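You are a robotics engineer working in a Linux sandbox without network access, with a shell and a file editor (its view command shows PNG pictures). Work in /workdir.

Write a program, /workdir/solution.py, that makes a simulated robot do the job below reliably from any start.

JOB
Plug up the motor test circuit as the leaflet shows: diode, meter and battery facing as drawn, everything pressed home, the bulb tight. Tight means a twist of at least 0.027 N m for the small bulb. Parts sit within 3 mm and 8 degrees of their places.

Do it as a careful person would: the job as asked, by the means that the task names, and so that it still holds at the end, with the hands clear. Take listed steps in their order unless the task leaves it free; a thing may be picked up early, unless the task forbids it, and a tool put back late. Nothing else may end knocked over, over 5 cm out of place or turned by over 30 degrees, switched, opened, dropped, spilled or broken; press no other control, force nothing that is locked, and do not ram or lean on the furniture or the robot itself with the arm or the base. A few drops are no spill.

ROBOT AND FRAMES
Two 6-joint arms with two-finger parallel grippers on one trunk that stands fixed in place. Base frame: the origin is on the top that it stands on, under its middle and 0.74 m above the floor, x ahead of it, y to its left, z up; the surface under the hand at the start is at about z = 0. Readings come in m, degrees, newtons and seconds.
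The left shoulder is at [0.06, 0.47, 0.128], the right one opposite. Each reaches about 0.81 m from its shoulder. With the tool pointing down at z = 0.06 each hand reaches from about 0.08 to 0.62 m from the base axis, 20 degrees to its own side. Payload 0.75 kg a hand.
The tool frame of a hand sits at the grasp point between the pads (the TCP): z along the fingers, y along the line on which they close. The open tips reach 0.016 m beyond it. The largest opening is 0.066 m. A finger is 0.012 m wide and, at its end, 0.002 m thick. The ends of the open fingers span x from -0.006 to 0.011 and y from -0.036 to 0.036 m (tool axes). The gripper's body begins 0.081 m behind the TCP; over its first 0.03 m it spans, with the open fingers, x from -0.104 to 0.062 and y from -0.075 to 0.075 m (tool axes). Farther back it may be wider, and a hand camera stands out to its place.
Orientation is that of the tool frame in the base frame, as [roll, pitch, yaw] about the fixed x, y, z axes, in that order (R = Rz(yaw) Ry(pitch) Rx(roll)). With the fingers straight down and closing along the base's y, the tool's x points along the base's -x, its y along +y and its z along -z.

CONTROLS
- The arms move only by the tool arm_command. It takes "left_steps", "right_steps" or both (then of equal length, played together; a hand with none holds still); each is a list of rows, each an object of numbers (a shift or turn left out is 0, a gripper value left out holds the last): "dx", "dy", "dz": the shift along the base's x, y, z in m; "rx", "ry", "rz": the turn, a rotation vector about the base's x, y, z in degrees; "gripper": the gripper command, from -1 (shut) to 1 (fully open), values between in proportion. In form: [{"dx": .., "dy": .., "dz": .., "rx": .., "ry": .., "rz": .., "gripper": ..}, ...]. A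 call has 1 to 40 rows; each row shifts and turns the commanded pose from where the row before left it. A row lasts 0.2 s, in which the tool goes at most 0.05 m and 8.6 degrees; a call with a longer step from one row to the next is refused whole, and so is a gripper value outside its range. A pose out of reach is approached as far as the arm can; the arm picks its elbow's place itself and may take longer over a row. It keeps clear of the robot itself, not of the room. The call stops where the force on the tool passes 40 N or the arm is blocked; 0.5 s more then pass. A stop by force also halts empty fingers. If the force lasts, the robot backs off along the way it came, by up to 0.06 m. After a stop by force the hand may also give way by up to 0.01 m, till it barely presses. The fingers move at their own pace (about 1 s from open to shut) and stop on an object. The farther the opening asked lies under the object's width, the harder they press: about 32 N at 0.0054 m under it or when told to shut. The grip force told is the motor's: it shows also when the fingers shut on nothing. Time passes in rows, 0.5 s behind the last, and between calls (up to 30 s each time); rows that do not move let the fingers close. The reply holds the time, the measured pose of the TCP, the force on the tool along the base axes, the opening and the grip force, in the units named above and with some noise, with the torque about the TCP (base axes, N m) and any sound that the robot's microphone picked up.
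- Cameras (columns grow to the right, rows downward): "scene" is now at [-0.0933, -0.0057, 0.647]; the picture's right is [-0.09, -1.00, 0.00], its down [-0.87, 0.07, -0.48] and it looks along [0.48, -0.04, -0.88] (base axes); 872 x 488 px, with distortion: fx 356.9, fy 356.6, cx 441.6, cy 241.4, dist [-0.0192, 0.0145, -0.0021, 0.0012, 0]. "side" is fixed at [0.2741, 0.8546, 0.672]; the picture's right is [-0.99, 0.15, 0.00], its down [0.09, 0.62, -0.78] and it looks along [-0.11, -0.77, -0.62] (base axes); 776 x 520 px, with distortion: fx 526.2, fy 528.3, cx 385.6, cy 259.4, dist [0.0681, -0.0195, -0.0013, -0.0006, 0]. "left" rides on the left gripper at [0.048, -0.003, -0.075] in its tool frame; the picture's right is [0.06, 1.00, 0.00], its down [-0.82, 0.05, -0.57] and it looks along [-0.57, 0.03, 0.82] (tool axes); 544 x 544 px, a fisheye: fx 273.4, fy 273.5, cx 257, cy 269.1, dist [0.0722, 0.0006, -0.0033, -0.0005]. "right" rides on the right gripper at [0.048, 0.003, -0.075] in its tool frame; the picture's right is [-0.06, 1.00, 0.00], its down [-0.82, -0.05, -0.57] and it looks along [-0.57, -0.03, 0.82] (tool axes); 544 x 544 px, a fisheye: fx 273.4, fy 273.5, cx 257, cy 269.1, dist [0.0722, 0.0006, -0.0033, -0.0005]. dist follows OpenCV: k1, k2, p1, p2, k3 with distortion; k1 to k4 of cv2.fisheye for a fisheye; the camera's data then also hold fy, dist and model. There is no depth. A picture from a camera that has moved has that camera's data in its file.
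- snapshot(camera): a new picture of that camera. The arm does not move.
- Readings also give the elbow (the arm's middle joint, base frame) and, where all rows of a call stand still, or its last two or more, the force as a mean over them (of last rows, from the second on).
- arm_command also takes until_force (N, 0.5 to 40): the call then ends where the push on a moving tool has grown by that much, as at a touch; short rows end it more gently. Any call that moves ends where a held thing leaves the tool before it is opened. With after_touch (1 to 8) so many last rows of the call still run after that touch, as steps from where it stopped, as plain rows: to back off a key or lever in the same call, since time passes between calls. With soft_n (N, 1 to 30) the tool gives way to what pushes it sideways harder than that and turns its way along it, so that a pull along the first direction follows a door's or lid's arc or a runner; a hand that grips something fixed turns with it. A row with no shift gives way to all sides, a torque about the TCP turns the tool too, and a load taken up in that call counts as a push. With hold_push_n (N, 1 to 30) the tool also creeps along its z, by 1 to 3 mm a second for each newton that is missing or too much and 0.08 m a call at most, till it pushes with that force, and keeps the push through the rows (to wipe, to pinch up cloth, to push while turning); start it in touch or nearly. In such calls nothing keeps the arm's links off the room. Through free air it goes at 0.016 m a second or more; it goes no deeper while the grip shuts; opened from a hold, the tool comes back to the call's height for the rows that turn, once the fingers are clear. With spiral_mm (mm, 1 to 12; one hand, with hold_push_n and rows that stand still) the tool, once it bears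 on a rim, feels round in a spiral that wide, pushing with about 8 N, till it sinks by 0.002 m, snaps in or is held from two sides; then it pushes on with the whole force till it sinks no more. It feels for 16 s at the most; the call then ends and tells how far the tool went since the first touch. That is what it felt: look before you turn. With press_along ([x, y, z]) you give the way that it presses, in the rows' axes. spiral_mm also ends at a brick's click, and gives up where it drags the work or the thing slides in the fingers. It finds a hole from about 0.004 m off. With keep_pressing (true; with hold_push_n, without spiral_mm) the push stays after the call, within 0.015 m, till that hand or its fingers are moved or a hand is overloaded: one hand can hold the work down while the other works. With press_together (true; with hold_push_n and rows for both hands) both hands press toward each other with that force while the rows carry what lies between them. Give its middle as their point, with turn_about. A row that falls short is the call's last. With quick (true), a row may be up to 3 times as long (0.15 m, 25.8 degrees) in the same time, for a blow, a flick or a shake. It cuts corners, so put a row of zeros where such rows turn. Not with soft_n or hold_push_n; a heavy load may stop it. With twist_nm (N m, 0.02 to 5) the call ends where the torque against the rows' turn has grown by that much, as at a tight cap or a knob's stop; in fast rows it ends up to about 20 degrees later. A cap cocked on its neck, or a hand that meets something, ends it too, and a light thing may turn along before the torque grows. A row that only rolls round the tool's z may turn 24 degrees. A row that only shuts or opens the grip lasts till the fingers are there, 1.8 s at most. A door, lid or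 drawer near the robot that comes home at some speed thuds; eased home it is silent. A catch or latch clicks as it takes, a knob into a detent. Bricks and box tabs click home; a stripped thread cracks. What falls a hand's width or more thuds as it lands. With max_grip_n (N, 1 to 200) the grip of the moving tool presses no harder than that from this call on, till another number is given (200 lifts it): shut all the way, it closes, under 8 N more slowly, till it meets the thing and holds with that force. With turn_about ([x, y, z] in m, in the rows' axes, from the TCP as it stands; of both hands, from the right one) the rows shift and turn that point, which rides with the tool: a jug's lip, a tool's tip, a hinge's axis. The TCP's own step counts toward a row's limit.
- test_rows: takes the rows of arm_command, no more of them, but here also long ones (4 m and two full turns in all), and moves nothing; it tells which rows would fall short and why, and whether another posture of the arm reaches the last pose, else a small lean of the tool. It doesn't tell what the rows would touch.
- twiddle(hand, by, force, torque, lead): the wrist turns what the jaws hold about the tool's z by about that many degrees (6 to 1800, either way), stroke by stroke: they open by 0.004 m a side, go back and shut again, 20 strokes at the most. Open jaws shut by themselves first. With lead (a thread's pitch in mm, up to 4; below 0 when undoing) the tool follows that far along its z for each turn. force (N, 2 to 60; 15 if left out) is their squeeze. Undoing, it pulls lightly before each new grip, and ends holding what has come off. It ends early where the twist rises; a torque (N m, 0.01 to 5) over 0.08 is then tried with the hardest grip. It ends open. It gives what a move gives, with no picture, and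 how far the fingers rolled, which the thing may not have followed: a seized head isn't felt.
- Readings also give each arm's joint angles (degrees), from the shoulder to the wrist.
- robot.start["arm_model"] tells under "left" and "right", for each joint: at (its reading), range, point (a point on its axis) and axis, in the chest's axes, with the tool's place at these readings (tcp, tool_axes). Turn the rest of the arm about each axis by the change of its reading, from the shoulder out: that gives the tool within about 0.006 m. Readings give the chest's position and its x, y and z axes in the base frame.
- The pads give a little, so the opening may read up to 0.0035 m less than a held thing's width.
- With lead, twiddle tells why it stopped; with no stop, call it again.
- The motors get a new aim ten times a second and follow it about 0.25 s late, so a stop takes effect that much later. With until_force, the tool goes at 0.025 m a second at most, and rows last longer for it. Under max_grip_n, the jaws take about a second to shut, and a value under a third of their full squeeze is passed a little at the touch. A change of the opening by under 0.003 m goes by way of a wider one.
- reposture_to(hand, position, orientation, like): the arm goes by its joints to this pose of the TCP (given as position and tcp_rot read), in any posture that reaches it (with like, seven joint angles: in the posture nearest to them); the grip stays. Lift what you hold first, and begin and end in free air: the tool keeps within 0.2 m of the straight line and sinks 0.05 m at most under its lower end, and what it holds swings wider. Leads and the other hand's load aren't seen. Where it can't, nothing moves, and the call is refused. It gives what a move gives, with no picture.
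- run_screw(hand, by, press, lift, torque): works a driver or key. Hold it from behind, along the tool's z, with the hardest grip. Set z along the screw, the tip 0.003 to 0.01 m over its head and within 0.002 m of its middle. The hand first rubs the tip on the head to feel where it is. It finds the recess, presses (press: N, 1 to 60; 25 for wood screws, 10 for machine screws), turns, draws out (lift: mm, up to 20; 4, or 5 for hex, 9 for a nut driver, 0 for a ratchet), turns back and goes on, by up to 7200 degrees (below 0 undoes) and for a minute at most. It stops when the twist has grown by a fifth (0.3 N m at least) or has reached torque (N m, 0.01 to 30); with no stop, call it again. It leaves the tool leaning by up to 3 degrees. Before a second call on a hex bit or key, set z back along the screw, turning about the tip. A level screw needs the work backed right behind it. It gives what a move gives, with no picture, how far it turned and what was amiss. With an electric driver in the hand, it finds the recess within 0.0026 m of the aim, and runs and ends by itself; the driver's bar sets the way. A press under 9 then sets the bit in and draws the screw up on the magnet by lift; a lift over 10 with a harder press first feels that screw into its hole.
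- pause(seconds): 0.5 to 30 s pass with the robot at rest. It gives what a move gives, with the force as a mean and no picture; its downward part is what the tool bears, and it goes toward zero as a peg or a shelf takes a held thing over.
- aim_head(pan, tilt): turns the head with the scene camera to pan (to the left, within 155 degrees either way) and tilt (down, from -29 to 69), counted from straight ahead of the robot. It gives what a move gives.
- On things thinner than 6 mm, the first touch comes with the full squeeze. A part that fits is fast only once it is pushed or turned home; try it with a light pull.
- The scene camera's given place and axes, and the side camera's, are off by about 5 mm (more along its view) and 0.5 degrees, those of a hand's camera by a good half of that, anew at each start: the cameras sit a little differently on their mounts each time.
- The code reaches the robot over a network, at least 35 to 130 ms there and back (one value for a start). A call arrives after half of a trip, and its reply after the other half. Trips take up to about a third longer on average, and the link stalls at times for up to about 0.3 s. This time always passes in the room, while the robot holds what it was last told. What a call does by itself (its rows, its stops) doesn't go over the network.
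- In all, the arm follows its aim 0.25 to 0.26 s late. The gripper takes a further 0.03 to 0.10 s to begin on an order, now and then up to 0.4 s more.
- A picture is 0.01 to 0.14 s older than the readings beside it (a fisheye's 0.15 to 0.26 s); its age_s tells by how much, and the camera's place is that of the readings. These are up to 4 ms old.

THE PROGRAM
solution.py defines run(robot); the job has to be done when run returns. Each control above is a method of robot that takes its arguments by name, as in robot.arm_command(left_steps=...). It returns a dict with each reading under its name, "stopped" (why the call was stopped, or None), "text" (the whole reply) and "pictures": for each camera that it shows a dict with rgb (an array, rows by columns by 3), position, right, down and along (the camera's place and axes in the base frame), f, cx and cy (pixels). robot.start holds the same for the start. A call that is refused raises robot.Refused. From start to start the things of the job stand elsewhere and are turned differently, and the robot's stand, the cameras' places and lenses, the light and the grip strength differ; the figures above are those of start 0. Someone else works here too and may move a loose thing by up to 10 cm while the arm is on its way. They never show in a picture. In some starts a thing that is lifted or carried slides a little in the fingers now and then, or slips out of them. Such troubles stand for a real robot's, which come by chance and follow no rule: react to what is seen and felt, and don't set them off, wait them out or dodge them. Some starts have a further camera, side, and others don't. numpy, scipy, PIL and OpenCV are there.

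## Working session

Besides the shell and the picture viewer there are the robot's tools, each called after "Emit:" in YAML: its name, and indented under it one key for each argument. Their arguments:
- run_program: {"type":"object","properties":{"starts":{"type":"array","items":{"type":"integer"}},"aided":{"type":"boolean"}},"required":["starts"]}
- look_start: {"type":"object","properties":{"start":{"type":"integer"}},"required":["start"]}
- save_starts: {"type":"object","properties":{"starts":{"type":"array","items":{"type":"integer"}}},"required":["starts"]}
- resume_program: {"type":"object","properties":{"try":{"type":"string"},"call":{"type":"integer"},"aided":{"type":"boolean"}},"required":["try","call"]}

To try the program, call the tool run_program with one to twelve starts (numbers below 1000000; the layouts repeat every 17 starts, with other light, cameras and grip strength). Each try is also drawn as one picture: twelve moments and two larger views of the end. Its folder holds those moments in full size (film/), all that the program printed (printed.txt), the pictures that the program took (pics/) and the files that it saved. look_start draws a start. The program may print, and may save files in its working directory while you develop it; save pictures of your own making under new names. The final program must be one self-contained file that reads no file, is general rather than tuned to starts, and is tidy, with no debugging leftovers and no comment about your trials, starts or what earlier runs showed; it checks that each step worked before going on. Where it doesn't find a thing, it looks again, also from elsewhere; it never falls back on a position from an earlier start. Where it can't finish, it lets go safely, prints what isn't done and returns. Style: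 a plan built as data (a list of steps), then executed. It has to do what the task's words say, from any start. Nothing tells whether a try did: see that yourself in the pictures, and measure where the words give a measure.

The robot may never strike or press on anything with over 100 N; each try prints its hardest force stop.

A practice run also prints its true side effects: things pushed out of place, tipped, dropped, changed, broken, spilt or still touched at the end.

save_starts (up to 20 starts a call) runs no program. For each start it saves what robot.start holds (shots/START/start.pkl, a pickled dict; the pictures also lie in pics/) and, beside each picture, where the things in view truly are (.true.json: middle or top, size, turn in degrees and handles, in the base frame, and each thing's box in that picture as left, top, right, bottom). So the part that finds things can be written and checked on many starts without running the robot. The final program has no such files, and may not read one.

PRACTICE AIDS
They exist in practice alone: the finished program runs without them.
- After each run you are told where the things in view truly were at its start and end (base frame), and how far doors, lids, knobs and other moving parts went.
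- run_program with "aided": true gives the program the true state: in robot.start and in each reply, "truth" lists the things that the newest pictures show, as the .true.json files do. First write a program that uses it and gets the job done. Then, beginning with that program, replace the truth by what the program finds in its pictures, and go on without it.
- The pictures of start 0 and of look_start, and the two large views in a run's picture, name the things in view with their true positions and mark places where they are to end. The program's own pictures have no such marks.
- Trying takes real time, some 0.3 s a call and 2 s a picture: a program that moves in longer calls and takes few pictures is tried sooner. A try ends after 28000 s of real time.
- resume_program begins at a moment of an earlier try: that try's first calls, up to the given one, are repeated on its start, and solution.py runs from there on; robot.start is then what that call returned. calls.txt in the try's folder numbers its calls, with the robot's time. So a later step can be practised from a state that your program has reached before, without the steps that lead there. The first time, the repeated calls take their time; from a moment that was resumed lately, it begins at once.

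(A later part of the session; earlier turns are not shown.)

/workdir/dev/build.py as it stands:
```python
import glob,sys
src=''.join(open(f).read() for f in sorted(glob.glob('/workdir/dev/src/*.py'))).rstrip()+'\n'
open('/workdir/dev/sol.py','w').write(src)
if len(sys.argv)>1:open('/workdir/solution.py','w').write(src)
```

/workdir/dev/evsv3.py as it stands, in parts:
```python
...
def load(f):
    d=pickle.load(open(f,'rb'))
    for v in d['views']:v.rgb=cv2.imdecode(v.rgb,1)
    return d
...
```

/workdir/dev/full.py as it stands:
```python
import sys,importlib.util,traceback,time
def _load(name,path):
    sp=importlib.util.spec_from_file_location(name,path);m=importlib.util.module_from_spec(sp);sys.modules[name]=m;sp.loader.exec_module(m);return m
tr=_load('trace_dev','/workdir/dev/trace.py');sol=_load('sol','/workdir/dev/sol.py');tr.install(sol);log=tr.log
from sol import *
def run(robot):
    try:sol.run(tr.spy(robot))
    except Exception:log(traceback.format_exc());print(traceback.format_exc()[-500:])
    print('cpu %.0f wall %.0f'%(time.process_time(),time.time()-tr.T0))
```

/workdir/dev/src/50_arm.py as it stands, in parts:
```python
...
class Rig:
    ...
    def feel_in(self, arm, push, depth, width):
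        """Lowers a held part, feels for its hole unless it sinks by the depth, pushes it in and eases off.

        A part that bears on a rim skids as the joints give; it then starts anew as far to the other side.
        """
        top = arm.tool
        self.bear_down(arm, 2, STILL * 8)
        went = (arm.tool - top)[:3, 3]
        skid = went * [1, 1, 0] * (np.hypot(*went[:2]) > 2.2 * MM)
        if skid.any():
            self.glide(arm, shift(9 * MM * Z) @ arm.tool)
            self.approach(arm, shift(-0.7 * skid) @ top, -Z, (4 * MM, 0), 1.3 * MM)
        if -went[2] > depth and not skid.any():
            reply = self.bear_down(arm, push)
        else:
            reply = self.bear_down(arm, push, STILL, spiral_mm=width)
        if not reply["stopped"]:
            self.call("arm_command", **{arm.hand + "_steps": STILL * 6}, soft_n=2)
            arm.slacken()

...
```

```bash
cd /workdir/runs; for d in 025_start* 023_start*; do echo $d $(grep -o "TRUTH board \[[^]]*\] [-0-9.]*" $d/trace.txt | sort | uniq -c | tr '\n' ';' | cut -c1-200); done; python3 - <<'E'
import json,glob
f=sorted(glob.glob('/workdir/shots/0/pics/*scene*.true.json'))
print(f)
d=json.load(open(f[0]))
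for t in d if isinstance(d,list) else d.get('things',d):
    print(str(t)[:330])
E
```

```text
025_start34 1 TRUTH board [0.34, 0.0, 0.024] -90.0; 3 TRUTH board [0.341, -0.001, 0.024] -90.0; 7 TRUTH board [0.341, 0.0, 0.024] -90.0; 6 TRUTH board [0.341, 0.001, 0.024] -90.0;
025_start35 3 TRUTH board [0.29, -0.05, 0.024] -90.0; 2 TRUTH board [0.29, -0.051, 0.024] -90.0; 3 TRUTH board [0.291, -0.05, 0.024] -90.0; 9 TRUTH board [0.291, -0.051, 0.024] -90.0;
025_start36 1 TRUTH board [0.29, -0.049, 0.024] -90.0; 1 TRUTH board [0.29, -0.05, 0.024] -90.0; 7 TRUTH board [0.291, -0.05, 0.024] -90.0; 8 TRUTH board [0.291, -0.051, 0.024] -90.0;
025_start37 2 TRUTH board [0.34, -0.001, 0.024] -90.0; 2 TRUTH board [0.34, 0.0, 0.024] -90.0; 10 TRUTH board [0.341, -0.001, 0.024] -90.0; 3 TRUTH board [0.341, 0.0, 0.024] -90.0;
025_start38 4 TRUTH board [0.29, -0.05, 0.024] -90.0; 13 TRUTH board [0.291, -0.051, 0.024] -90.0;
025_start41 3 TRUTH board [0.34, 0.0, 0.024] -90.0; 6 TRUTH board [0.34, 0.001, 0.024] -90.0; 8 TRUTH board [0.341, 0.0, 0.024] -90.0;
025_start43 1 TRUTH board [0.341, -0.001, 0.024] -90.0; 8 TRUTH board [0.341, 0.0, 0.024] -90.0; 8 TRUTH board [0.341, 0.001, 0.024] -90.0;
025_start44 1 TRUTH board [0.29, -0.051, 0.024] -90.0; 1 TRUTH board [0.291, -0.049, 0.024] -90.0; 14 TRUTH board [0.291, -0.05, 0.024] -90.0; 1 TRUTH board [0.291, -0.051, 0.024] -90.0;
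025_start45 1 TRUTH board [0.34, -0.001, 0.024] -90.0; 2 TRUTH board [0.341, 0.0, 0.024] -90.0;
025_start47 1 TRUTH board [0.34, 0.0, 0.024] -90.0; 3 TRUTH board [0.341, -0.001, 0.024] -90.0; 12 TRUTH board [0.341, 0.0, 0.024] -90.0; 1 TRUTH board [0.341, 0.001, 0.024] -90.0;
025_start49 2 TRUTH board [0.24, 0.0, 0.024] -90.0; 2 TRUTH board [0.24, 0.001, 0.024] -90.0; 4 TRUTH board [0.241, -0.001, 0.024] -90.0; 9 TRUTH board [0.241, 0.0, 0.024] -90.0;
025_start50 1 TRUTH board [0.34, 0.0, 0.024] -90.0; 16 TRUTH board [0.341, -0.001, 0.024] -90.0;
023_start19 1 TRUTH board [0.29, -0.049, 0.024] -90.0; 5 TRUTH board [0.291, -0.05, 0.024] -90.0;
023_start20 1 TRUTH board [0.339, 0.001, 0.024] -90.0; 3 TRUTH board [0.34, 0.0, 0.024] -90.0; 2 TRUTH board [0.341, -0.001, 0.024] -90.0;
023_start22 1 TRUTH board [0.34, 0.0, 0.024] -90.0; 1 TRUTH board [0.34, 0.001, 0.024] -90.0; 4 TRUTH board [0.341, 0.0, 0.024] -90.0;
023_start23 2 TRUTH board [0.34, 0.0, 0.024] -90.0; 4 TRUTH board [0.341, 0.0, 0.024] -90.0;
023_start24 2 TRUTH board [0.34, 0.001, 0.024] -90.0; 4 TRUTH board [0.341, 0.0, 0.024] -90.0;
023_start26 1 TRUTH board [0.339, 0.0, 0.024] -90.0; 2 TRUTH board [0.34, 0.0, 0.024] -90.0; 3 TRUTH board [0.341, 0.0, 0.024] -90.0;
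023_start27 2 TRUTH board [0.29, -0.049, 0.024] -90.0; 1 TRUTH board [0.29, -0.05, 0.024] -90.0; 3 TRUTH board [0.291, -0.05, 0.024] -90.0;
023_start28 1 TRUTH board [0.34, 0.001, 0.024] -90.0; 4 TRUTH board [0.341, 0.0, 0.024] -90.0; 1 TRUTH board [0.341, 0.001, 0.024] -90.0;
023_start30 4 TRUTH board [0.34, -0.001, 0.024] -90.0; 2 TRUTH board [0.34, 0.0, 0.024] -90.0;
023_start31 1 TRUTH board [0.34, 0.001, 0.024] -90.0; 5 TRUTH board [0.341, 0.0, 0.024] -90.0;
023_start32 1 TRUTH board [0.24, 0.0, 0.024] -90.0; 5 TRUTH board [0.241, -0.001, 0.024] -90.0;
023_start33 1 TRUTH board [0.34, 0.0, 0.024] -90.0; 2 TRUTH board [0.34, 0.001, 0.024] -90.0; 2 TRUTH board [0.341, 0.0, 0.024] -90.0; 1 TRUTH board [0.341, 0.001, 0.024] -90.0;
['/workdir/shots/0/pics/000_scene.true.json']
{'name': 'link plug', 'centre': [0.12, 0.292, 0.007], 'size': [0.032, 0.014, 0.036], 'yaw': -149.0, 'tilt': 90, 'foot_top_z': [0.0, 0.014], 'box': [256, 308, 281, 332]}
{'name': 'current meter', 'centre': [0.223, 0.389, 0.015], 'size': [0.046, 0.034, 0.038], 'yaw': 9.0, 'tilt': 41, 'foot_top_z': [-0.011, 0.04], 'box': [211, 253, 237, 283]}
{'name': 'bulb holder', 'centre': [0.441, 0.416, 0.01], 'size': [0.036, 0.02, 0.04], 'yaw': -153.0, 'tilt': 90, 'foot_top_z': [0.0, 0.02], 'box': [226, 173, 246, 191]}
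{'name': 'link plug', 'centre': [0.426, 0.18, 0.019], 'size': [0.032, 0.014, 0.036], 'yaw': -147.0, 'tilt': 90, 'foot_top_z': [0.012, 0.026], 'box': [331, 168, 351, 185]}
{'name': 'fuse plug', 'centre': [0.164, 0.273, 0.018], 'size': [0.036, 0.02, 0.036], 'yaw': 84.0, 'tilt': 180, 'foot_top_z': [0.0, 0.036], 'box': [271, 286, 296, 301]}
{'name': 'battery plug', 'centre': [0.379, 0.271, 0.029], 'size': [0.056, 0.03, 0.043], 'yaw': -12.0, 'tilt': 60, 'foot_top_z': [0.005, 0.052], 'box': [280, 180, 306, 210]}
{'name': 'diode plug', 'centre': [0.465, -0.458, 0.018], 'size': [0.036, 0.02, 0.036], 'yaw': 93.0, 'tilt': 180, 'foot_top_z': [0.0, 0.036], 'box': [605, 142, 627, 157]}
{'name': 'link plug', 'centre': [0.189, -0.125, 0.019], 'size': [0.032, 0.014, 0.036], 'yaw': 131.0, 'tilt': 90, 'foot_top_z': [0.012, 0.026], 'box': [480, 254, 503, 275]}
{'name': 'resistor plug', 'centre': [0.152, -0.266, 0.01], 'size': [0.036, 0.02, 0.036], 'yaw': -154.0, 'tilt': 90, 'foot_top_z': [0.0, 0.02], 'box': [557, 267, 582, 290]}
{'name': 'motor plug', 'centre': [0.394, -0.251, 0.028], 'size': [0.038, 0.034, 0.08], 'yaw': 22.0, 'tilt': 95, 'foot_top_z': [0.008, 0.048], 'box': [520, 160, 555, 184]}
{'name': 'link plug', 'centre': [0.205, -0.353, 0.019], 'size': [0.032, 0.014, 0.036], 'yaw': -14.0, 'tilt': 90, 'foot_top_z': [0.012, 0.026], 'box': [596, 241, 617, 260]}
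{'name': 'speed control', 'centre': [0.512, -0.376, 0.015], 'size': [0.036, 0.03, 0.046], 'yaw': -127.0, 'tilt': 90, 'foot_top_z': [0.0, 0.03], 'box': [566, 127, 587, 146]}
{'name': 'small bulb', 'centre': [0.219, -0.01, 0.026], 'size': [0.015, 0.015, 0.028], 'yaw': -97.0, 'tilt': 0, 'foot_top_z': [0.012, 0.041], 'box': [428, 249, 435, 259]}
{'name': 'control knob', 'centre': [0.131, 0.142, 0.008], 'size': [0.022, 0.022, 0.015], 'yaw': -17.0, 'tilt': 0, 'foot_top_z': [0.0, 0.015], 'box': [346, 300, 359, 314]}
{'name': 'test propeller', 'centre': [0.224, -0.27, 0.027], 'size': [0.058, 0.062, 0.01], 'yaw': -90.0, 'tilt': 0, 'foot_top_z': [0.022, 0.033], 'box': [549, 228, 582, 257]}
{'name': 'motor test board', 'centre': [0.34, 0.0, 0.024], 'size': [0.3, 0.18, 0.024], 'yaw': -90.0, 'tilt': 0, 'foot_top_z': [0.012, 0.036], 'box': [348, 163, 501, 249]}
```

```bash
cd /workdir/runs; cat 02[2-6]_start*/trace.txt | grep SETBACK | sed 's/.*SETBACK//' | cut -c1-70 | sort | uniq -c | sort -rn; for d in 02[2-6]_start*; do n=$(grep -c "not where it was" $d/trace.txt); [ $n -gt 0 ] && echo $d $(grep -h "not where it was" $d/printed.txt | tr '\n' ';' | cut -c1-150); done
```

```text
     21  it did not go in
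     20  the fingers missed it
     18  there was no way to its place from where it lay
     18  it is not in the hand as it was
     12  it is not where it was
     11  it is not to be found
      7  there was no good way to its place from where it lay
      6  the left hand is held up
      5  it does not sit in its place
      3  the left camera does not see it
      2  the right hand is held up
      2  the left arm was stopped: stopped in row 3 (left hand): the force on 
      2  the bulb could not be dealt with
      2  no way to its place from this grasp
      1  the right arm was stopped: stopped in row 7 (right hand): the held th
      1  the right arm was stopped: stopped in row 7 (right hand): the arm was
      1  the right arm was stopped: stopped in row 22 (right hand): the arm wa
      1  the right arm was stopped: stopped in row 15 (right hand): the arm wa
      1  the right arm was stopped: stopped in row 14 (right hand): the arm wa
      1  the propeller could not be dealt with
      1  the left arm was stopped: out of reach
      1  the bulb holder could not be dealt with
022_start10 link: it is not where it was;
022_start11 link: it is not where it was;
022_start14 link: it is not where it was;
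022_start16 link: it is not where it was;link: it is not where it was;
022_start7 diode: it is not where it was;
023_start27 bulb: it is not where it was;
025_start34 battery: it is not where it was;
025_start37 speed control: it is not where it was;battery: it is not where it was;
025_start44 link: it is not where it was;
025_start50 battery: it is not where it was;grep: 024_start0/trace.txt: No such file or directory
bash: [: -gt: unary operator expected
```

```bash
cd /workdir/dev; cp -r src src_old8; sed -i 's/shift(-0.7 \* skid) @ top/shift(-0.5 * skid) @ top/; s/it then starts anew as far to the other side\./it then starts anew, a little to the other side./' src/50_arm.py; python3 build.py; cp full.py ../solution.py; df -h /workdir | tail -1; du -sh /workdir/runs
```

```text
/dev/vda        252G   15G   67G  18% /
12G	/workdir/runs
```

Emit:
run_program:
  starts: [55,56,57,58,59,60,61,62,63,64,66,67]
  aided: true

```text
start 55: the program ran to its end; ended at 1125 s after 639 calls; force stops 0; side effects: none; picture: runs/028_start55/film.png
truly, at the start (base frame, m): link plug middle [0.278, 0.238, 0.019], turned 100.0 degrees; current meter middle [0.089, 0.238, 0.019], turned 12.0 degrees; bulb holder middle [0.428, 0.266, 0.022], turned -111.0 degrees; link plug middle [0.155, -0.072, 0.019], turned -135.0 degrees; fuse plug middle [0.312, 0.288, 0.032], turned 74.0 degrees; battery plug middle [0.172, 0.068, 0.027], turned 69.0 degrees; diode plug middle [0.485, -0.37, 0.01], turned 69.0 degrees; link plug middle [0.364, -0.452, 0.007], turned -4.0 degrees; resistor plug middle [0.329, -0.228, 0.022], turned -156.0 degrees; motor plug middle [0.122, -0.249, 0.04], turned 76.0 degrees; link plug middle [0.417, -0.432, 0.018], turned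 -32.0 degrees; speed control middle [0.349, -0.372, 0.029], turned 80.0 degrees; small bulb middle [0.108, 0.193, 0.014], turned -101.0 degrees; control knob middle [0.435, 0.34, 0.008], turned 95.0 degrees; test propeller middle [0.174, -0.32, 0.027], turned -90.0 degrees; motor test board middle [0.29, -0.05, 0.024], turned -90.0 degrees
truly, at the end (base frame, m): link plug middle [0.291, 0.058, 0.04], turned -90.0 degrees; current meter middle [0.347, 0.057, 0.041], turned -90.0 degrees; bulb holder middle [0.291, -0.015, 0.042], turned -90.0 degrees; link plug middle [0.347, -0.158, 0.04], turned -90.0 degrees; fuse plug middle [0.235, -0.015, 0.04], turned 90.0 degrees; battery plug middle [0.235, 0.057, 0.044], turned -90.0 degrees; diode plug middle [0.347, -0.087, 0.04], turned -90.0 degrees; link plug middle [0.235, -0.087, 0.04], turned -90.0 degrees; resistor plug middle [0.291, -0.087, 0.04], turned -90.0 degrees; motor plug middle [0.347, -0.014, 0.062], turned 90.0 degrees; link plug middle [0.291, -0.158, 0.04], turned -90.0 degrees; speed control middle [0.235, -0.159, 0.045], turned 90.0 degrees; small bulb middle [0.291, -0.015, 0.067], turned 53.0 degrees; control knob middle [0.235, -0.159, 0.065], turned 116.0 degrees; test propeller middle [0.35, -0.019, 0.099], turned 142.0 degrees; blue club t-shirt middle [0.57, -0.462, 0.037], its own corners (two of the hem, then the upper outer ends) [[0.582, -0.53, 0.002], [0.552, -0.485, 0.002], [0.56, -0.352, 0.001], [0.633, -0.476, 0.005]], the middle of its top edge [0.577, -0.425, 0.056], 17% lying open
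bulb: the left hand is held up
cpu 137 wall 2264

start 56: the program ran to its end; ended at 1543 s after 871 calls; force stops 0; side effects: none; picture: runs/028_start56/film.png
truly, at the start (base frame, m): link plug middle [0.276, 0.36, 0.019], turned 38.0 degrees; current meter middle [0.272, 0.419, 0.019], turned 65.0 degrees; bulb holder middle [0.416, 0.422, 0.01], turned -173.0 degrees; link plug middle [0.198, 0.031, 0.019], turned 160.0 degrees; fuse plug middle [0.126, 0.274, 0.01], turned -71.0 degrees; battery plug middle [0.227, 0.187, 0.027], turned 107.0 degrees; diode plug middle [0.465, -0.386, 0.018], turned -78.0 degrees; link plug middle [0.195, -0.184, 0.019], turned -105.0 degrees; resistor plug middle [0.371, -0.475, 0.01], turned 17.0 degrees; motor plug middle [0.298, -0.453, 0.016], turned -168.0 degrees; link plug middle [0.383, -0.423, 0.007], turned -100.0 degrees; speed control middle [0.34, -0.425, 0.02], turned -93.0 degrees; small bulb middle [0.209, 0.09, 0.026], turned 158.0 degrees; control knob middle [0.52, 0.246, 0.008], turned -34.0 degrees; test propeller middle [0.224, -0.27, 0.027], turned -90.0 degrees; motor test board middle [0.34, 0.0, 0.024], turned -90.0 degrees
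truly, at the end (base frame, m): link plug middle [0.285, -0.037, 0.04], turned 90.0 degrees; current meter middle [0.397, 0.107, 0.041], turned -90.0 degrees; bulb holder middle [0.341, 0.035, 0.042], turned 90.0 degrees; link plug middle [0.341, 0.107, 0.04], turned 90.0 degrees; fuse plug middle [0.285, 0.035, 0.04], turned 90.0 degrees; battery plug middle [0.227, 0.186, 0.027], turned 107.0 degrees; diode plug middle [0.397, -0.037, 0.04], turned -90.0 degrees; link plug middle [0.397, -0.109, 0.04], turned 90.0 degrees; resistor plug middle [0.341, -0.037, 0.04], turned -90.0 degrees; motor plug middle [0.397, 0.035, 0.062], turned 90.0 degrees; link plug middle [0.341, -0.109, 0.04], turned -90.0 degrees; speed control middle [0.285, -0.109, 0.045], turned 90.0 degrees; small bulb middle [0.341, 0.035, 0.066], turned -145.0 degrees; control knob middle [0.285, -0.11, 0.065], turned -91.0 degrees; test propeller middle [0.148, -0.341, 0.007], turned 50.0 degrees; grey project board middle [0.33, 0.0, 0.014], turned -90.0 degrees
link: the left hand is held up
link: it is not in the hand as it was
propeller: no way to its place from this grasp
propeller: there was no good way to its place from where it lay
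propeller: there was no good way to its place from where it lay
propeller: there was no good way to its place from where it lay
propeller: there was no good way to its place from where it lay
propeller: there was no good way to its place from where it lay
propeller: there was no good way to its place from where it lay
propeller: there was no good way to its place from where it lay
propeller: there was no good way to its place from where it lay
propeller: there was no good way to its place from where it lay
ol.py", line 1973, in fetch
    raise Setback("there was no good way to its place from where it lay")
          ~~~~~~~^^^^^^^^^^^^^^^^^^^^^^^^^^^^^^^^^^^^^^^^^^^^^^^^^^^^^^^^
  File "/workdir/dev/trace.py", line 131, in init
    if S['setbacks']>S.get('most',12) or S['t']>S.get('until',1900):S['most']=S['until']=1e9;raise RuntimeError('dev abort')
                                                                                             ^^^^^^^^^^^^^^^^^^^^^^^^^^^^^^^
RuntimeError: dev abort

cpu 190 wall 2805

start 57: the program ran to its end; ended at 1115 s after 634 calls; force stops 0; side effects: none; picture: runs/028_start57/film.png
truly, at the start (base frame, m): link plug middle [0.143, 0.241, 0.018], turned 66.0 degrees; current meter middle [0.209, 0.402, 0.019], turned 19.0 degrees; bulb holder middle [0.448, 0.356, 0.022], turned -151.0 degrees; link plug middle [0.46, 0.133, 0.019], turned -62.0 degrees; fuse plug middle [0.424, 0.419, 0.01], turned -156.0 degrees; battery plug middle [0.362, 0.277, 0.029], turned -167.0 degrees; diode plug middle [0.436, -0.337, 0.032], turned -144.0 degrees; link plug middle [0.198, -0.354, 0.019], turned -28.0 degrees; resistor plug middle [0.274, -0.182, 0.022], turned 27.0 degrees; motor plug middle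 [0.399, -0.313, 0.028], turned -6.0 degrees; link plug middle [0.267, -0.362, 0.019], turned -175.0 degrees; speed control middle [0.089, -0.139, 0.018], turned -40.0 degrees; small bulb middle [0.209, -0.051, 0.026], turned 41.0 degrees; control knob middle [0.126, 0.189, 0.008], turned 54.0 degrees; test propeller middle [0.224, -0.27, 0.027], turned -90.0 degrees; motor test board middle [0.34, 0.0, 0.024], turned -90.0 degrees
truly, at the end (base frame, m): link plug middle [0.341, 0.107, 0.04], turned 90.0 degrees; current meter middle [0.397, 0.107, 0.041], turned -90.0 degrees; bulb holder middle [0.341, 0.035, 0.042], turned 90.0 degrees; link plug middle [0.397, -0.109, 0.04], turned -90.0 degrees; fuse plug middle [0.285, 0.035, 0.04], turned 90.0 degrees; battery plug middle [0.285, 0.107, 0.044], turned -90.0 degrees; diode plug middle [0.397, -0.037, 0.04], turned -90.0 degrees; link plug middle [0.285, -0.037, 0.04], turned 90.0 degrees; resistor plug middle [0.341, -0.037, 0.04], turned 90.0 degrees; motor plug middle [0.397, 0.036, 0.063], turned -90.0 degrees; link plug middle [0.341, -0.109, 0.04], turned -90.0 degrees; speed control middle [0.285, -0.109, 0.045], turned -90.0 degrees; small bulb middle [0.341, 0.035, 0.067], turned -129.0 degrees; control knob middle [0.285, -0.11, 0.065], turned -164.0 degrees; test propeller middle [0.397, 0.033, 0.1], turned 111.0 degrees; blue club t-shirt middle [0.62, -0.412, 0.037], its own corners (two of the hem, then the upper outer ends) [[0.632, -0.48, 0.002], [0.602, -0.435, 0.002], [0.61, -0.302, 0.001], [0.683, -0.426, 0.005]], the middle of its top edge [0.627, -0.375, 0.056], 17% lying open
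cpu 130 wall 2294

start 58: the program ran to its end; ended at 1655 s after 931 calls; force stops 0; side effects: none; picture: runs/028_start58/film.png
truly, at the start (base frame, m): link plug middle [0.422, 0.275, 0.019], turned 115.0 degrees; current meter middle [0.164, 0.369, 0.019], turned -142.0 degrees; bulb holder middle [0.476, 0.294, 0.022], turned -16.0 degrees; link plug middle [0.19, 0.03, 0.019], turned 128.0 degrees; fuse plug middle [0.326, 0.283, 0.022], turned 54.0 degrees; battery plug middle [0.254, 0.235, 0.029], turned 79.0 degrees; diode plug middle [0.202, -0.15, 0.022], turned -9.0 degrees; link plug middle [0.368, -0.324, 0.032], turned 30.0 degrees; resistor plug middle [0.084, -0.218, 0.01], turned 107.0 degrees; motor plug middle [0.534, -0.267, 0.016], turned -54.0 degrees; link plug middle [0.139, -0.326, 0.018], turned -31.0 degrees; speed control middle [0.353, -0.374, 0.023], turned 10.0 degrees; small bulb middle [0.252, 0.401, 0.007], turned 4.0 degrees; control knob middle [0.126, 0.273, 0.008], turned -88.0 degrees; test propeller middle [0.224, -0.27, 0.027], turned -90.0 degrees; motor test board middle [0.34, 0.0, 0.024], turned -90.0 degrees
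truly, at the end (base frame, m): link plug middle [0.341, 0.107, 0.04], turned -90.0 degrees; current meter middle [0.397, 0.107, 0.041], turned -90.0 degrees; bulb holder middle [0.341, 0.035, 0.042], turned -90.0 degrees; link plug middle [0.397, -0.108, 0.04], turned -90.0 degrees; fuse plug middle [0.285, 0.036, 0.04], turned 90.0 degrees; battery plug middle [0.285, 0.107, 0.044], turned -90.0 degrees; diode plug middle [0.397, -0.036, 0.04], turned -90.0 degrees; link plug middle [0.285, -0.036, 0.04], turned -90.0 degrees; resistor plug middle [0.341, -0.036, 0.04], turned -90.0 degrees; motor plug middle [0.397, 0.035, 0.062], turned 90.0 degrees; link plug middle [0.341, -0.108, 0.04], turned 90.0 degrees; speed control middle [0.285, -0.108, 0.045], turned -90.0 degrees; small bulb middle [0.341, 0.035, 0.067], turned -87.0 degrees; control knob middle [0.285, -0.108, 0.065], turned 90.0 degrees; test propeller middle [0.401, 0.037, 0.1], turned -128.0 degrees; blue club t-shirt middle [0.62, -0.412, 0.037], its own corners (two of the hem, then the upper outer ends) [[0.632, -0.479, 0.002], [0.602, -0.435, 0.002], [0.611, -0.302, 0.001], [0.684, -0.426, 0.005]], the middle of its top edge [0.627, -0.375, 0.056], 17% lying open
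bulb: it is not where it was
knob: the left hand is held up
propeller: no way to its place from this grasp
propeller: there was no good way to its place from where it lay
propeller: there was no good way to its place from where it lay
propeller: there was no good way to its place from where it lay
propeller: there was no good way to its place from where it lay
propeller: there was no good way to its place from where it lay
propeller: there was no good way to its place from where it lay
propeller: there was no good way to its place from where it lay
cpu 213 wall 2966

start 59: the program ran to its end; ended at 1454 s after 790 calls; force stops 1, the hardest at 40 N; side effects: none; picture: runs/028_start59/film.png
truly, at the start (base frame, m): link plug middle [0.117, 0.182, 0.013], turned 179.0 degrees; current meter middle [0.224, 0.337, 0.019], turned 21.0 degrees; bulb holder middle [0.326, 0.338, 0.012], turned -179.0 degrees; link plug middle [0.15, 0.237, 0.019], turned 12.0 degrees; fuse plug middle [0.277, 0.282, 0.022], turned -17.0 degrees; battery plug middle [0.347, 0.184, 0.029], turned 97.0 degrees; diode plug middle [0.329, -0.48, 0.01], turned -145.0 degrees; link plug middle [0.26, -0.23, 0.019], turned -24.0 degrees; resistor plug middle [0.163, -0.204, 0.022], turned 16.0 degrees; motor plug middle [0.106, -0.215, 0.016], turned -23.0 degrees; link plug middle [0.352, -0.232, 0.019], turned -54.0 degrees; speed control middle [0.348, -0.284, 0.027], turned 137.0 degrees; small bulb middle [0.152, -0.041, 0.026], turned -157.0 degrees; control knob middle [0.281, 0.358, 0.008], turned -60.0 degrees; test propeller middle [0.174, -0.32, 0.027], turned -90.0 degrees; motor test board middle [0.29, -0.05, 0.024], turned -90.0 degrees
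truly, at the end (base frame, m): link plug middle [0.291, 0.057, 0.04], turned 90.0 degrees; current meter middle [0.347, 0.057, 0.041], turned -90.0 degrees; bulb holder middle [0.291, -0.015, 0.042], turned -90.0 degrees; link plug middle [0.235, -0.087, 0.04], turned 90.0 degrees; fuse plug middle [0.235, -0.015, 0.04], turned -90.0 degrees; battery plug middle [0.235, 0.057, 0.044], turned -90.0 degrees; diode plug middle [0.347, -0.087, 0.04], turned -90.0 degrees; link plug middle [0.291, -0.159, 0.04], turned -90.0 degrees; resistor plug middle [0.291, -0.087, 0.04], turned 90.0 degrees; motor plug middle [0.347, -0.015, 0.062], turned 90.0 degrees; link plug middle [0.347, -0.159, 0.04], turned -90.0 degrees; speed control middle [0.235, -0.159, 0.045], turned 90.0 degrees; small bulb middle [0.291, -0.015, 0.067], turned 30.0 degrees; control knob middle [0.235, -0.159, 0.065], turned 45.0 degrees; test propeller middle [0.352, -0.017, 0.1], turned 171.0 degrees; blue club t-shirt middle [0.57, -0.462, 0.037], its own corners (two of the hem, then the upper outer ends) [[0.582, -0.53, 0.002], [0.552, -0.485, 0.002], [0.56, -0.352, 0.001], [0.633, -0.476, 0.005]], the middle of its top edge [0.577, -0.425, 0.056], 17% lying open
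link: the fingers missed it
link: it is not in the hand as it was
diode: it has turned in the fingers
cpu 164 wall 2729

start 60: the program ran to its end; ended at 1299 s after 735 calls; force stops 0; side effects: none; picture: runs/028_start60/film.png
truly, at the start (base frame, m): link plug middle [0.14, 0.162, 0.007], turned -67.0 degrees; current meter middle [0.387, 0.385, 0.019], turned 134.0 degrees; bulb holder middle [0.385, 0.185, 0.022], turned 106.0 degrees; link plug middle [0.472, 0.24, 0.019], turned -52.0 degrees; fuse plug middle [0.246, 0.392, 0.01], turned -8.0 degrees; battery plug middle [0.227, 0.327, 0.027], turned -91.0 degrees; diode plug middle [0.483, -0.207, 0.022], turned 129.0 degrees; link plug middle [0.401, -0.348, 0.019], turned -110.0 degrees; resistor plug middle [0.472, 0.03, 0.022], turned -128.0 degrees; motor plug middle [0.247, -0.342, 0.029], turned 96.0 degrees; link plug middle [0.494, -0.313, 0.013], turned -20.0 degrees; speed control middle [0.321, -0.415, 0.023], turned 30.0 degrees; small bulb middle [0.166, 0.347, 0.014], turned -102.0 degrees; control knob middle [0.184, 0.4, 0.008], turned 119.0 degrees; test propeller middle [0.224, -0.27, 0.027], turned -90.0 degrees; motor test board middle [0.34, 0.0, 0.024], turned -90.0 degrees
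truly, at the end (base frame, m): link plug middle [0.285, -0.036, 0.04], turned 90.0 degrees; current meter middle [0.397, 0.108, 0.041], turned -90.0 degrees; bulb holder middle [0.341, 0.036, 0.042], turned -90.0 degrees; link plug middle [0.341, 0.108, 0.04], turned 90.0 degrees; fuse plug middle [0.285, 0.036, 0.04], turned -90.0 degrees; battery plug middle [0.285, 0.108, 0.044], turned -90.0 degrees; diode plug middle [0.397, -0.036, 0.04], turned -90.0 degrees; link plug middle [0.341, -0.109, 0.04], turned -90.0 degrees; resistor plug middle [0.341, -0.036, 0.04], turned -90.0 degrees; motor plug middle [0.397, 0.037, 0.063], turned -90.0 degrees; link plug middle [0.397, -0.108, 0.04], turned 90.0 degrees; speed control middle [0.285, -0.109, 0.046], turned -90.0 degrees; small bulb middle [0.341, 0.036, 0.067], turned -169.0 degrees; control knob middle [0.285, -0.11, 0.066], turned -83.0 degrees; test propeller middle [0.397, 0.034, 0.1], turned 112.0 degrees; green club t-shirt middle [0.619, 0.41, 0.035], its own corners (two of the hem, then the upper outer ends) [[0.538, 0.415, 0.002], [0.614, 0.433, 0.001], [0.635, 0.312, 0.001], [0.558, 0.483, 0.003]], the middle of its top edge [0.71, 0.358, 0.002], 17% lying open
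bulb: the left hand is held up
cpu 144 wall 2485

start 61: the program ran to its end; ended at 1333 s after 769 calls; force stops 0; side effects: none; picture: runs/028_start61/film.png
truly, at the start (base frame, m): link plug middle [0.414, 0.346, 0.007], turned 84.0 degrees; current meter middle [0.276, 0.362, 0.017], turned 180.0 degrees; bulb holder middle [0.134, 0.267, 0.022], turned 112.0 degrees; link plug middle [0.204, 0.304, 0.019], turned 67.0 degrees; fuse plug middle [0.159, -0.081, 0.022], turned 76.0 degrees; battery plug middle [0.346, 0.161, 0.028], turned -105.0 degrees; diode plug middle [0.449, -0.16, 0.016], turned -1.0 degrees; link plug middle [0.104, -0.245, 0.018], turned -80.0 degrees; resistor plug middle [0.278, -0.345, 0.022], turned 74.0 degrees; motor plug middle [0.283, -0.491, 0.017], turned -96.0 degrees; link plug middle [0.146, -0.248, 0.019], turned -113.0 degrees; speed control middle [0.418, -0.33, 0.035], turned -139.0 degrees; small bulb middle [0.303, 0.439, 0.007], turned -4.0 degrees; control knob middle [0.23, 0.223, 0.02], turned -169.0 degrees; test propeller middle [0.174, -0.32, 0.027], turned -90.0 degrees; motor test board middle [0.29, -0.05, 0.024], turned -90.0 degrees
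truly, at the end (base frame, m): link plug middle [0.235, -0.086, 0.04], turned -90.0 degrees; current meter middle [0.347, 0.058, 0.041], turned -90.0 degrees; bulb holder middle [0.291, -0.015, 0.042], turned 90.0 degrees; link plug middle [0.291, 0.058, 0.04], turned -90.0 degrees; fuse plug middle [0.235, -0.015, 0.04], turned 90.0 degrees; battery plug middle [0.235, 0.057, 0.044], turned -90.0 degrees; diode plug middle [0.347, -0.086, 0.04], turned -90.0 degrees; link plug middle [0.291, -0.158, 0.04], turned -90.0 degrees; resistor plug middle [0.291, -0.087, 0.04], turned 90.0 degrees; motor plug middle [0.347, -0.013, 0.062], turned -90.0 degrees; link plug middle [0.347, -0.158, 0.04], turned 90.0 degrees; speed control middle [0.235, -0.158, 0.046], turned -90.0 degrees; small bulb middle [0.291, -0.015, 0.067], turned 133.0 degrees; control knob middle [0.235, -0.157, 0.066], turned -136.0 degrees; test propeller middle [0.342, -0.01, 0.1], turned -8.0 degrees; blue club t-shirt middle [0.57, -0.462, 0.037], its own corners (two of the hem, then the upper outer ends) [[0.582, -0.53, 0.002], [0.552, -0.485, 0.002], [0.56, -0.352, 0.001], [0.633, -0.476, 0.005]], the middle of its top edge [0.577, -0.425, 0.056], 17% lying open
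propeller: it did not go in
propeller: it did not go in
propeller: it did not go in
propeller: it did not go in
cpu 164 wall 2692

start 62: the program ran to its end; ended at 1213 s after 664 calls; force stops 0; side effects: none; picture: runs/028_start62/film.png
truly, at the start (base frame, m): link plug middle [0.127, 0.16, 0.007], turned -38.0 degrees; current meter middle [0.375, 0.408, 0.019], turned -78.0 degrees; bulb holder middle [0.407, 0.195, 0.022], turned -143.0 degrees; link plug middle [0.475, 0.367, 0.019], turned -101.0 degrees; fuse plug middle [0.156, 0.3, 0.01], turned 151.0 degrees; battery plug middle [0.167, 0.133, 0.021], turned 7.0 degrees; diode plug middle [0.274, -0.421, 0.01], turned -137.0 degrees; link plug middle [0.321, -0.291, 0.019], turned -167.0 degrees; resistor plug middle [0.216, -0.407, 0.018], turned 165.0 degrees; motor plug middle [0.454, -0.328, 0.038], turned -108.0 degrees; link plug middle [0.409, -0.181, 0.019], turned 68.0 degrees; speed control middle [0.131, -0.224, 0.023], turned -172.0 degrees; small bulb middle [0.211, 0.07, 0.026], turned -121.0 degrees; control knob middle [0.223, 0.415, 0.008], turned 134.0 degrees; test propeller middle [0.224, -0.27, 0.027], turned -90.0 degrees; motor test board middle [0.34, 0.0, 0.024], turned -90.0 degrees
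truly, at the end (base frame, m): link plug middle [0.341, 0.107, 0.04], turned -90.0 degrees; current meter middle [0.397, 0.107, 0.041], turned -90.0 degrees; bulb holder middle [0.341, 0.035, 0.042], turned -90.0 degrees; link plug middle [0.285, -0.036, 0.04], turned -90.0 degrees; fuse plug middle [0.285, 0.035, 0.041], turned 90.0 degrees; battery plug middle [0.285, 0.107, 0.044], turned -90.0 degrees; diode plug middle [0.397, -0.037, 0.04], turned -90.0 degrees; link plug middle [0.341, -0.108, 0.04], turned 90.0 degrees; resistor plug middle [0.341, -0.037, 0.04], turned -90.0 degrees; motor plug middle [0.397, 0.037, 0.063], turned 90.0 degrees; link plug middle [0.397, -0.109, 0.04], turned -90.0 degrees; speed control middle [0.285, -0.109, 0.045], turned 90.0 degrees; small bulb middle [0.341, 0.035, 0.066], turned -12.0 degrees; control knob middle [0.285, -0.108, 0.065], turned -122.0 degrees; test propeller middle [0.397, 0.033, 0.1], turned 113.0 degrees; green club t-shirt middle [0.619, 0.41, 0.035], its own corners (two of the hem, then the upper outer ends) [[0.538, 0.415, 0.002], [0.614, 0.433, 0.001], [0.635, 0.312, 0.001], [0.558, 0.483, 0.003]], the middle of its top edge [0.711, 0.358, 0.002], 17% lying open
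cpu 139 wall 2426

start 63: the program ran to its end; ended at 1356 s after 735 calls; force stops 0; side effects: none; picture: runs/028_start63/film.png
truly, at the start (base frame, m): link plug middle [0.187, -0.008, 0.019], turned 30.0 degrees; current meter middle [0.352, 0.397, 0.019], turned 146.0 degrees; bulb holder middle [0.473, 0.352, 0.022], turned -155.0 degrees; link plug middle [0.409, 0.199, 0.019], turned -110.0 degrees; fuse plug middle [0.155, 0.214, 0.01], turned 87.0 degrees; battery plug middle [0.292, 0.421, 0.015], turned 132.0 degrees; diode plug middle [0.432, -0.394, 0.01], turned 18.0 degrees; link plug middle [0.146, -0.162, 0.018], turned 66.0 degrees; resistor plug middle [0.309, -0.437, 0.01], turned -46.0 degrees; motor plug middle [0.442, -0.281, 0.028], turned 70.0 degrees; link plug middle [0.152, -0.315, 0.007], turned -124.0 degrees; speed control middle [0.468, -0.025, 0.035], turned -121.0 degrees; small bulb middle [0.297, 0.282, 0.026], turned -164.0 degrees; control knob middle [0.424, 0.394, 0.008], turned 60.0 degrees; test propeller middle [0.224, -0.27, 0.027], turned -90.0 degrees; motor test board middle [0.34, 0.0, 0.024], turned -90.0 degrees
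truly, at the end (base frame, m): link plug middle [0.397, -0.107, 0.04], turned -90.0 degrees; current meter middle [0.396, 0.108, 0.041], turned -90.0 degrees; bulb holder middle [0.34, 0.036, 0.042], turned 90.0 degrees; link plug middle [0.34, 0.109, 0.041], turned -90.0 degrees; fuse plug middle [0.284, 0.036, 0.04], turned -90.0 degrees; battery plug middle [0.284, 0.108, 0.044], turned -90.0 degrees; diode plug middle [0.397, -0.036, 0.04], turned -90.0 degrees; link plug middle [0.341, -0.108, 0.04], turned 90.0 degrees; resistor plug middle [0.341, -0.036, 0.04], turned -90.0 degrees; motor plug middle [0.396, 0.038, 0.063], turned -90.0 degrees; link plug middle [0.285, -0.036, 0.04], turned -90.0 degrees; speed control middle [0.285, -0.108, 0.045], turned -90.0 degrees; small bulb middle [0.34, 0.036, 0.066], turned 4.0 degrees; control knob middle [0.285, -0.109, 0.065], turned -108.0 degrees; test propeller middle [0.396, 0.035, 0.1], turned 112.0 degrees; blue club t-shirt middle [0.62, -0.412, 0.037], its own corners (two of the hem, then the upper outer ends) [[0.632, -0.48, 0.002], [0.602, -0.435, 0.002], [0.61, -0.302, 0.001], [0.683, -0.426, 0.005]], the middle of its top edge [0.627, -0.375, 0.056], 17% lying open
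cpu 144 wall 2656

start 64: the program ran to its end; ended at 1217 s after 694 calls; force stops 0; side effects: none; picture: runs/028_start64/film.png
truly, at the start (base frame, m): link plug middle [0.213, 0.105, 0.019], turned 179.0 degrees; current meter middle [0.514, 0.259, 0.019], turned -159.0 degrees; bulb holder middle [0.123, 0.205, 0.01], turned 107.0 degrees; link plug middle [0.167, 0.383, 0.013], turned -3.0 degrees; fuse plug middle [0.452, 0.361, 0.03], turned 153.0 degrees; battery plug middle [0.221, 0.274, 0.027], turned 2.0 degrees; diode plug middle [0.221, 0.052, 0.03], turned -94.0 degrees; link plug middle [0.301, -0.401, 0.018], turned 175.0 degrees; resistor plug middle [0.189, -0.412, 0.01], turned -42.0 degrees; motor plug middle [0.55, -0.306, 0.016], turned 112.0 degrees; link plug middle [0.24, -0.329, 0.019], turned -52.0 degrees; speed control middle [0.203, -0.118, 0.035], turned 92.0 degrees; small bulb middle [0.336, 0.25, 0.026], turned 111.0 degrees; control knob middle [0.292, 0.382, 0.011], turned 179.0 degrees; test propeller middle [0.224, -0.27, 0.027], turned -90.0 degrees; motor test board middle [0.34, 0.0, 0.024], turned -90.0 degrees
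truly, at the end (base frame, m): link plug middle [0.341, 0.108, 0.04], turned -90.0 degrees; current meter middle [0.397, 0.108, 0.041], turned -90.0 degrees; bulb holder middle [0.341, 0.036, 0.042], turned -90.0 degrees; link plug middle [0.282, -0.041, 0.054], turned -91.0 degrees; fuse plug middle [0.285, 0.037, 0.04], turned 90.0 degrees; battery plug middle [0.285, 0.109, 0.044], turned -90.0 degrees; diode plug middle [0.397, -0.036, 0.04], turned -90.0 degrees; link plug middle [0.34, -0.107, 0.04], turned 90.0 degrees; resistor plug middle [0.341, -0.036, 0.04], turned -90.0 degrees; motor plug middle [0.397, 0.038, 0.063], turned 90.0 degrees; link plug middle [0.396, -0.108, 0.04], turned -90.0 degrees; speed control middle [0.284, -0.108, 0.046], turned -90.0 degrees; small bulb middle [0.341, 0.036, 0.066], turned -83.0 degrees; control knob middle [0.284, -0.108, 0.065], turned 84.0 degrees; test propeller middle [0.397, 0.034, 0.1], turned 111.0 degrees; blue club t-shirt middle [0.62, -0.411, 0.037], its own corners (two of the hem, then the upper outer ends) [[0.632, -0.479, 0.002], [0.602, -0.435, 0.002], [0.61, -0.301, 0.001], [0.684, -0.426, 0.005]], the middle of its top edge [0.627, -0.375, 0.056], 17% lying open
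link: there was no good way to its place from where it lay
link: it sits in its place, but was not heard to snap home
battery: there was no good way to its place from where it lay
cpu 133 wall 2434

start 66: the program ran to its end; ended at 1602 s after 889 calls; force stops 0; side effects: none; picture: runs/028_start66/film.png
truly, at the start (base frame, m): link plug middle [0.354, 0.197, 0.019], turned 25.0 degrees; current meter middle [0.319, 0.413, 0.019], turned 59.0 degrees; bulb holder middle [0.118, 0.298, 0.022], turned 60.0 degrees; link plug middle [0.374, 0.337, 0.019], turned 115.0 degrees; fuse plug middle [0.016, 0.207, 0.01], turned -9.0 degrees; battery plug middle [0.029, 0.096, 0.022], turned -90.0 degrees; diode plug middle [0.003, -0.267, 0.01], turned -120.0 degrees; link plug middle [0.369, 0.05, 0.019], turned 88.0 degrees; resistor plug middle [0.223, -0.32, 0.022], turned -107.0 degrees; motor plug middle [0.283, -0.459, 0.016], turned 169.0 degrees; link plug middle [0.236, -0.403, 0.018], turned 103.0 degrees; speed control middle [0.267, -0.323, 0.037], turned 45.0 degrees; small bulb middle [0.368, 0.395, 0.014], turned 161.0 degrees; control knob middle [0.315, 0.267, 0.02], turned -148.0 degrees; test propeller middle [0.124, -0.27, 0.027], turned -90.0 degrees; motor test board middle [0.24, 0.0, 0.024], turned -90.0 degrees
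truly, at the end (base frame, m): link plug middle [0.24, 0.108, 0.04], turned 90.0 degrees; current meter middle [0.296, 0.107, 0.041], turned -90.0 degrees; bulb holder middle [0.24, 0.035, 0.042], turned 90.0 degrees; link plug middle [0.184, -0.036, 0.04], turned 90.0 degrees; fuse plug middle [0.184, 0.036, 0.04], turned 90.0 degrees; battery plug middle [0.184, 0.108, 0.044], turned -90.0 degrees; diode plug middle [0.296, -0.037, 0.04], turned -90.0 degrees; link plug middle [0.296, -0.108, 0.04], turned 90.0 degrees; resistor plug middle [0.24, -0.037, 0.04], turned -90.0 degrees; motor plug middle [0.296, 0.037, 0.063], turned -90.0 degrees; link plug middle [0.24, -0.109, 0.04], turned 90.0 degrees; speed control middle [0.184, -0.108, 0.045], turned 90.0 degrees; small bulb middle [0.24, 0.035, 0.066], turned -11.0 degrees; control knob middle [0.184, -0.108, 0.065], turned -127.0 degrees; test propeller middle [0.293, 0.035, 0.1], turned 82.0 degrees; blue club t-shirt middle [0.52, -0.412, 0.037], its own corners (two of the hem, then the upper outer ends) [[0.532, -0.48, 0.002], [0.502, -0.435, 0.002], [0.511, -0.302, 0.001], [0.584, -0.426, 0.005]], the middle of its top edge [0.527, -0.375, 0.056], 17% lying open
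link: it does not sit in its place
link: the left arm was stopped: stopped in row 29 (left hand): the held thing left the tool; the commanded pose is now the measured one
speed control: it did not go in
speed control: it did not go in
speed control: it did not go in
speed control: it did not go in
cpu 187 wall 3174

start 67: the program ran to its end; ended at 1349 s after 727 calls; force stops 0; side effects: none; picture: runs/028_start67/film.png
truly, at the start (base frame, m): link plug middle [0.155, 0.352, 0.007], turned -98.0 degrees; current meter middle [0.494, 0.262, 0.019], turned 102.0 degrees; bulb holder middle [0.394, 0.19, 0.022], turned 90.0 degrees; link plug middle [0.244, 0.365, 0.019], turned 119.0 degrees; fuse plug middle [0.323, 0.285, 0.022], turned 69.0 degrees; battery plug middle [0.165, 0.305, 0.021], turned -168.0 degrees; diode plug middle [0.222, -0.427, 0.01], turned -171.0 degrees; link plug middle [0.16, -0.202, 0.018], turned -90.0 degrees; resistor plug middle [0.293, -0.177, 0.022], turned 10.0 degrees; motor plug middle [0.1, -0.283, 0.016], turned 47.0 degrees; link plug middle [0.364, -0.369, 0.019], turned -132.0 degrees; speed control middle [0.449, -0.386, 0.023], turned 66.0 degrees; small bulb middle [0.195, -0.109, 0.026], turned -165.0 degrees; control knob middle [0.347, 0.398, 0.008], turned -143.0 degrees; test propeller middle [0.224, -0.27, 0.027], turned -90.0 degrees; motor test board middle [0.34, 0.0, 0.024], turned -90.0 degrees
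truly, at the end (base frame, m): link plug middle [0.285, -0.036, 0.04], turned -90.0 degrees; current meter middle [0.397, 0.108, 0.041], turned -90.0 degrees; bulb holder middle [0.341, 0.036, 0.042], turned -90.0 degrees; link plug middle [0.341, 0.108, 0.04], turned 90.0 degrees; fuse plug middle [0.285, 0.037, 0.04], turned -90.0 degrees; battery plug middle [0.285, 0.109, 0.044], turned -90.0 degrees; diode plug middle [0.397, -0.036, 0.04], turned -90.0 degrees; link plug middle [0.396, -0.108, 0.04], turned -90.0 degrees; resistor plug middle [0.341, -0.036, 0.04], turned 90.0 degrees; motor plug middle [0.397, 0.038, 0.063], turned 90.0 degrees; link plug middle [0.34, -0.108, 0.041], turned 90.0 degrees; speed control middle [0.284, -0.108, 0.045], turned -90.0 degrees; small bulb middle [0.341, 0.036, 0.066], turned -61.0 degrees; control knob middle [0.284, -0.107, 0.065], turned -134.0 degrees; test propeller middle [0.397, 0.034, 0.101], turned 112.0 degrees; green club t-shirt middle [0.619, 0.41, 0.035], its own corners (two of the hem, then the upper outer ends) [[0.538, 0.415, 0.002], [0.614, 0.433, 0.001], [0.635, 0.312, 0.001], [0.558, 0.483, 0.003]], the middle of its top edge [0.711, 0.358, 0.002], 17% lying open
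link: there was no good way to its place from where it lay
link: there was no good way to its place from where it lay
link: there was no good way to its place from where it lay
link: there was no good way to its place from where it lay
fuse: it is not where it was
cpu 164 wall 2512
```

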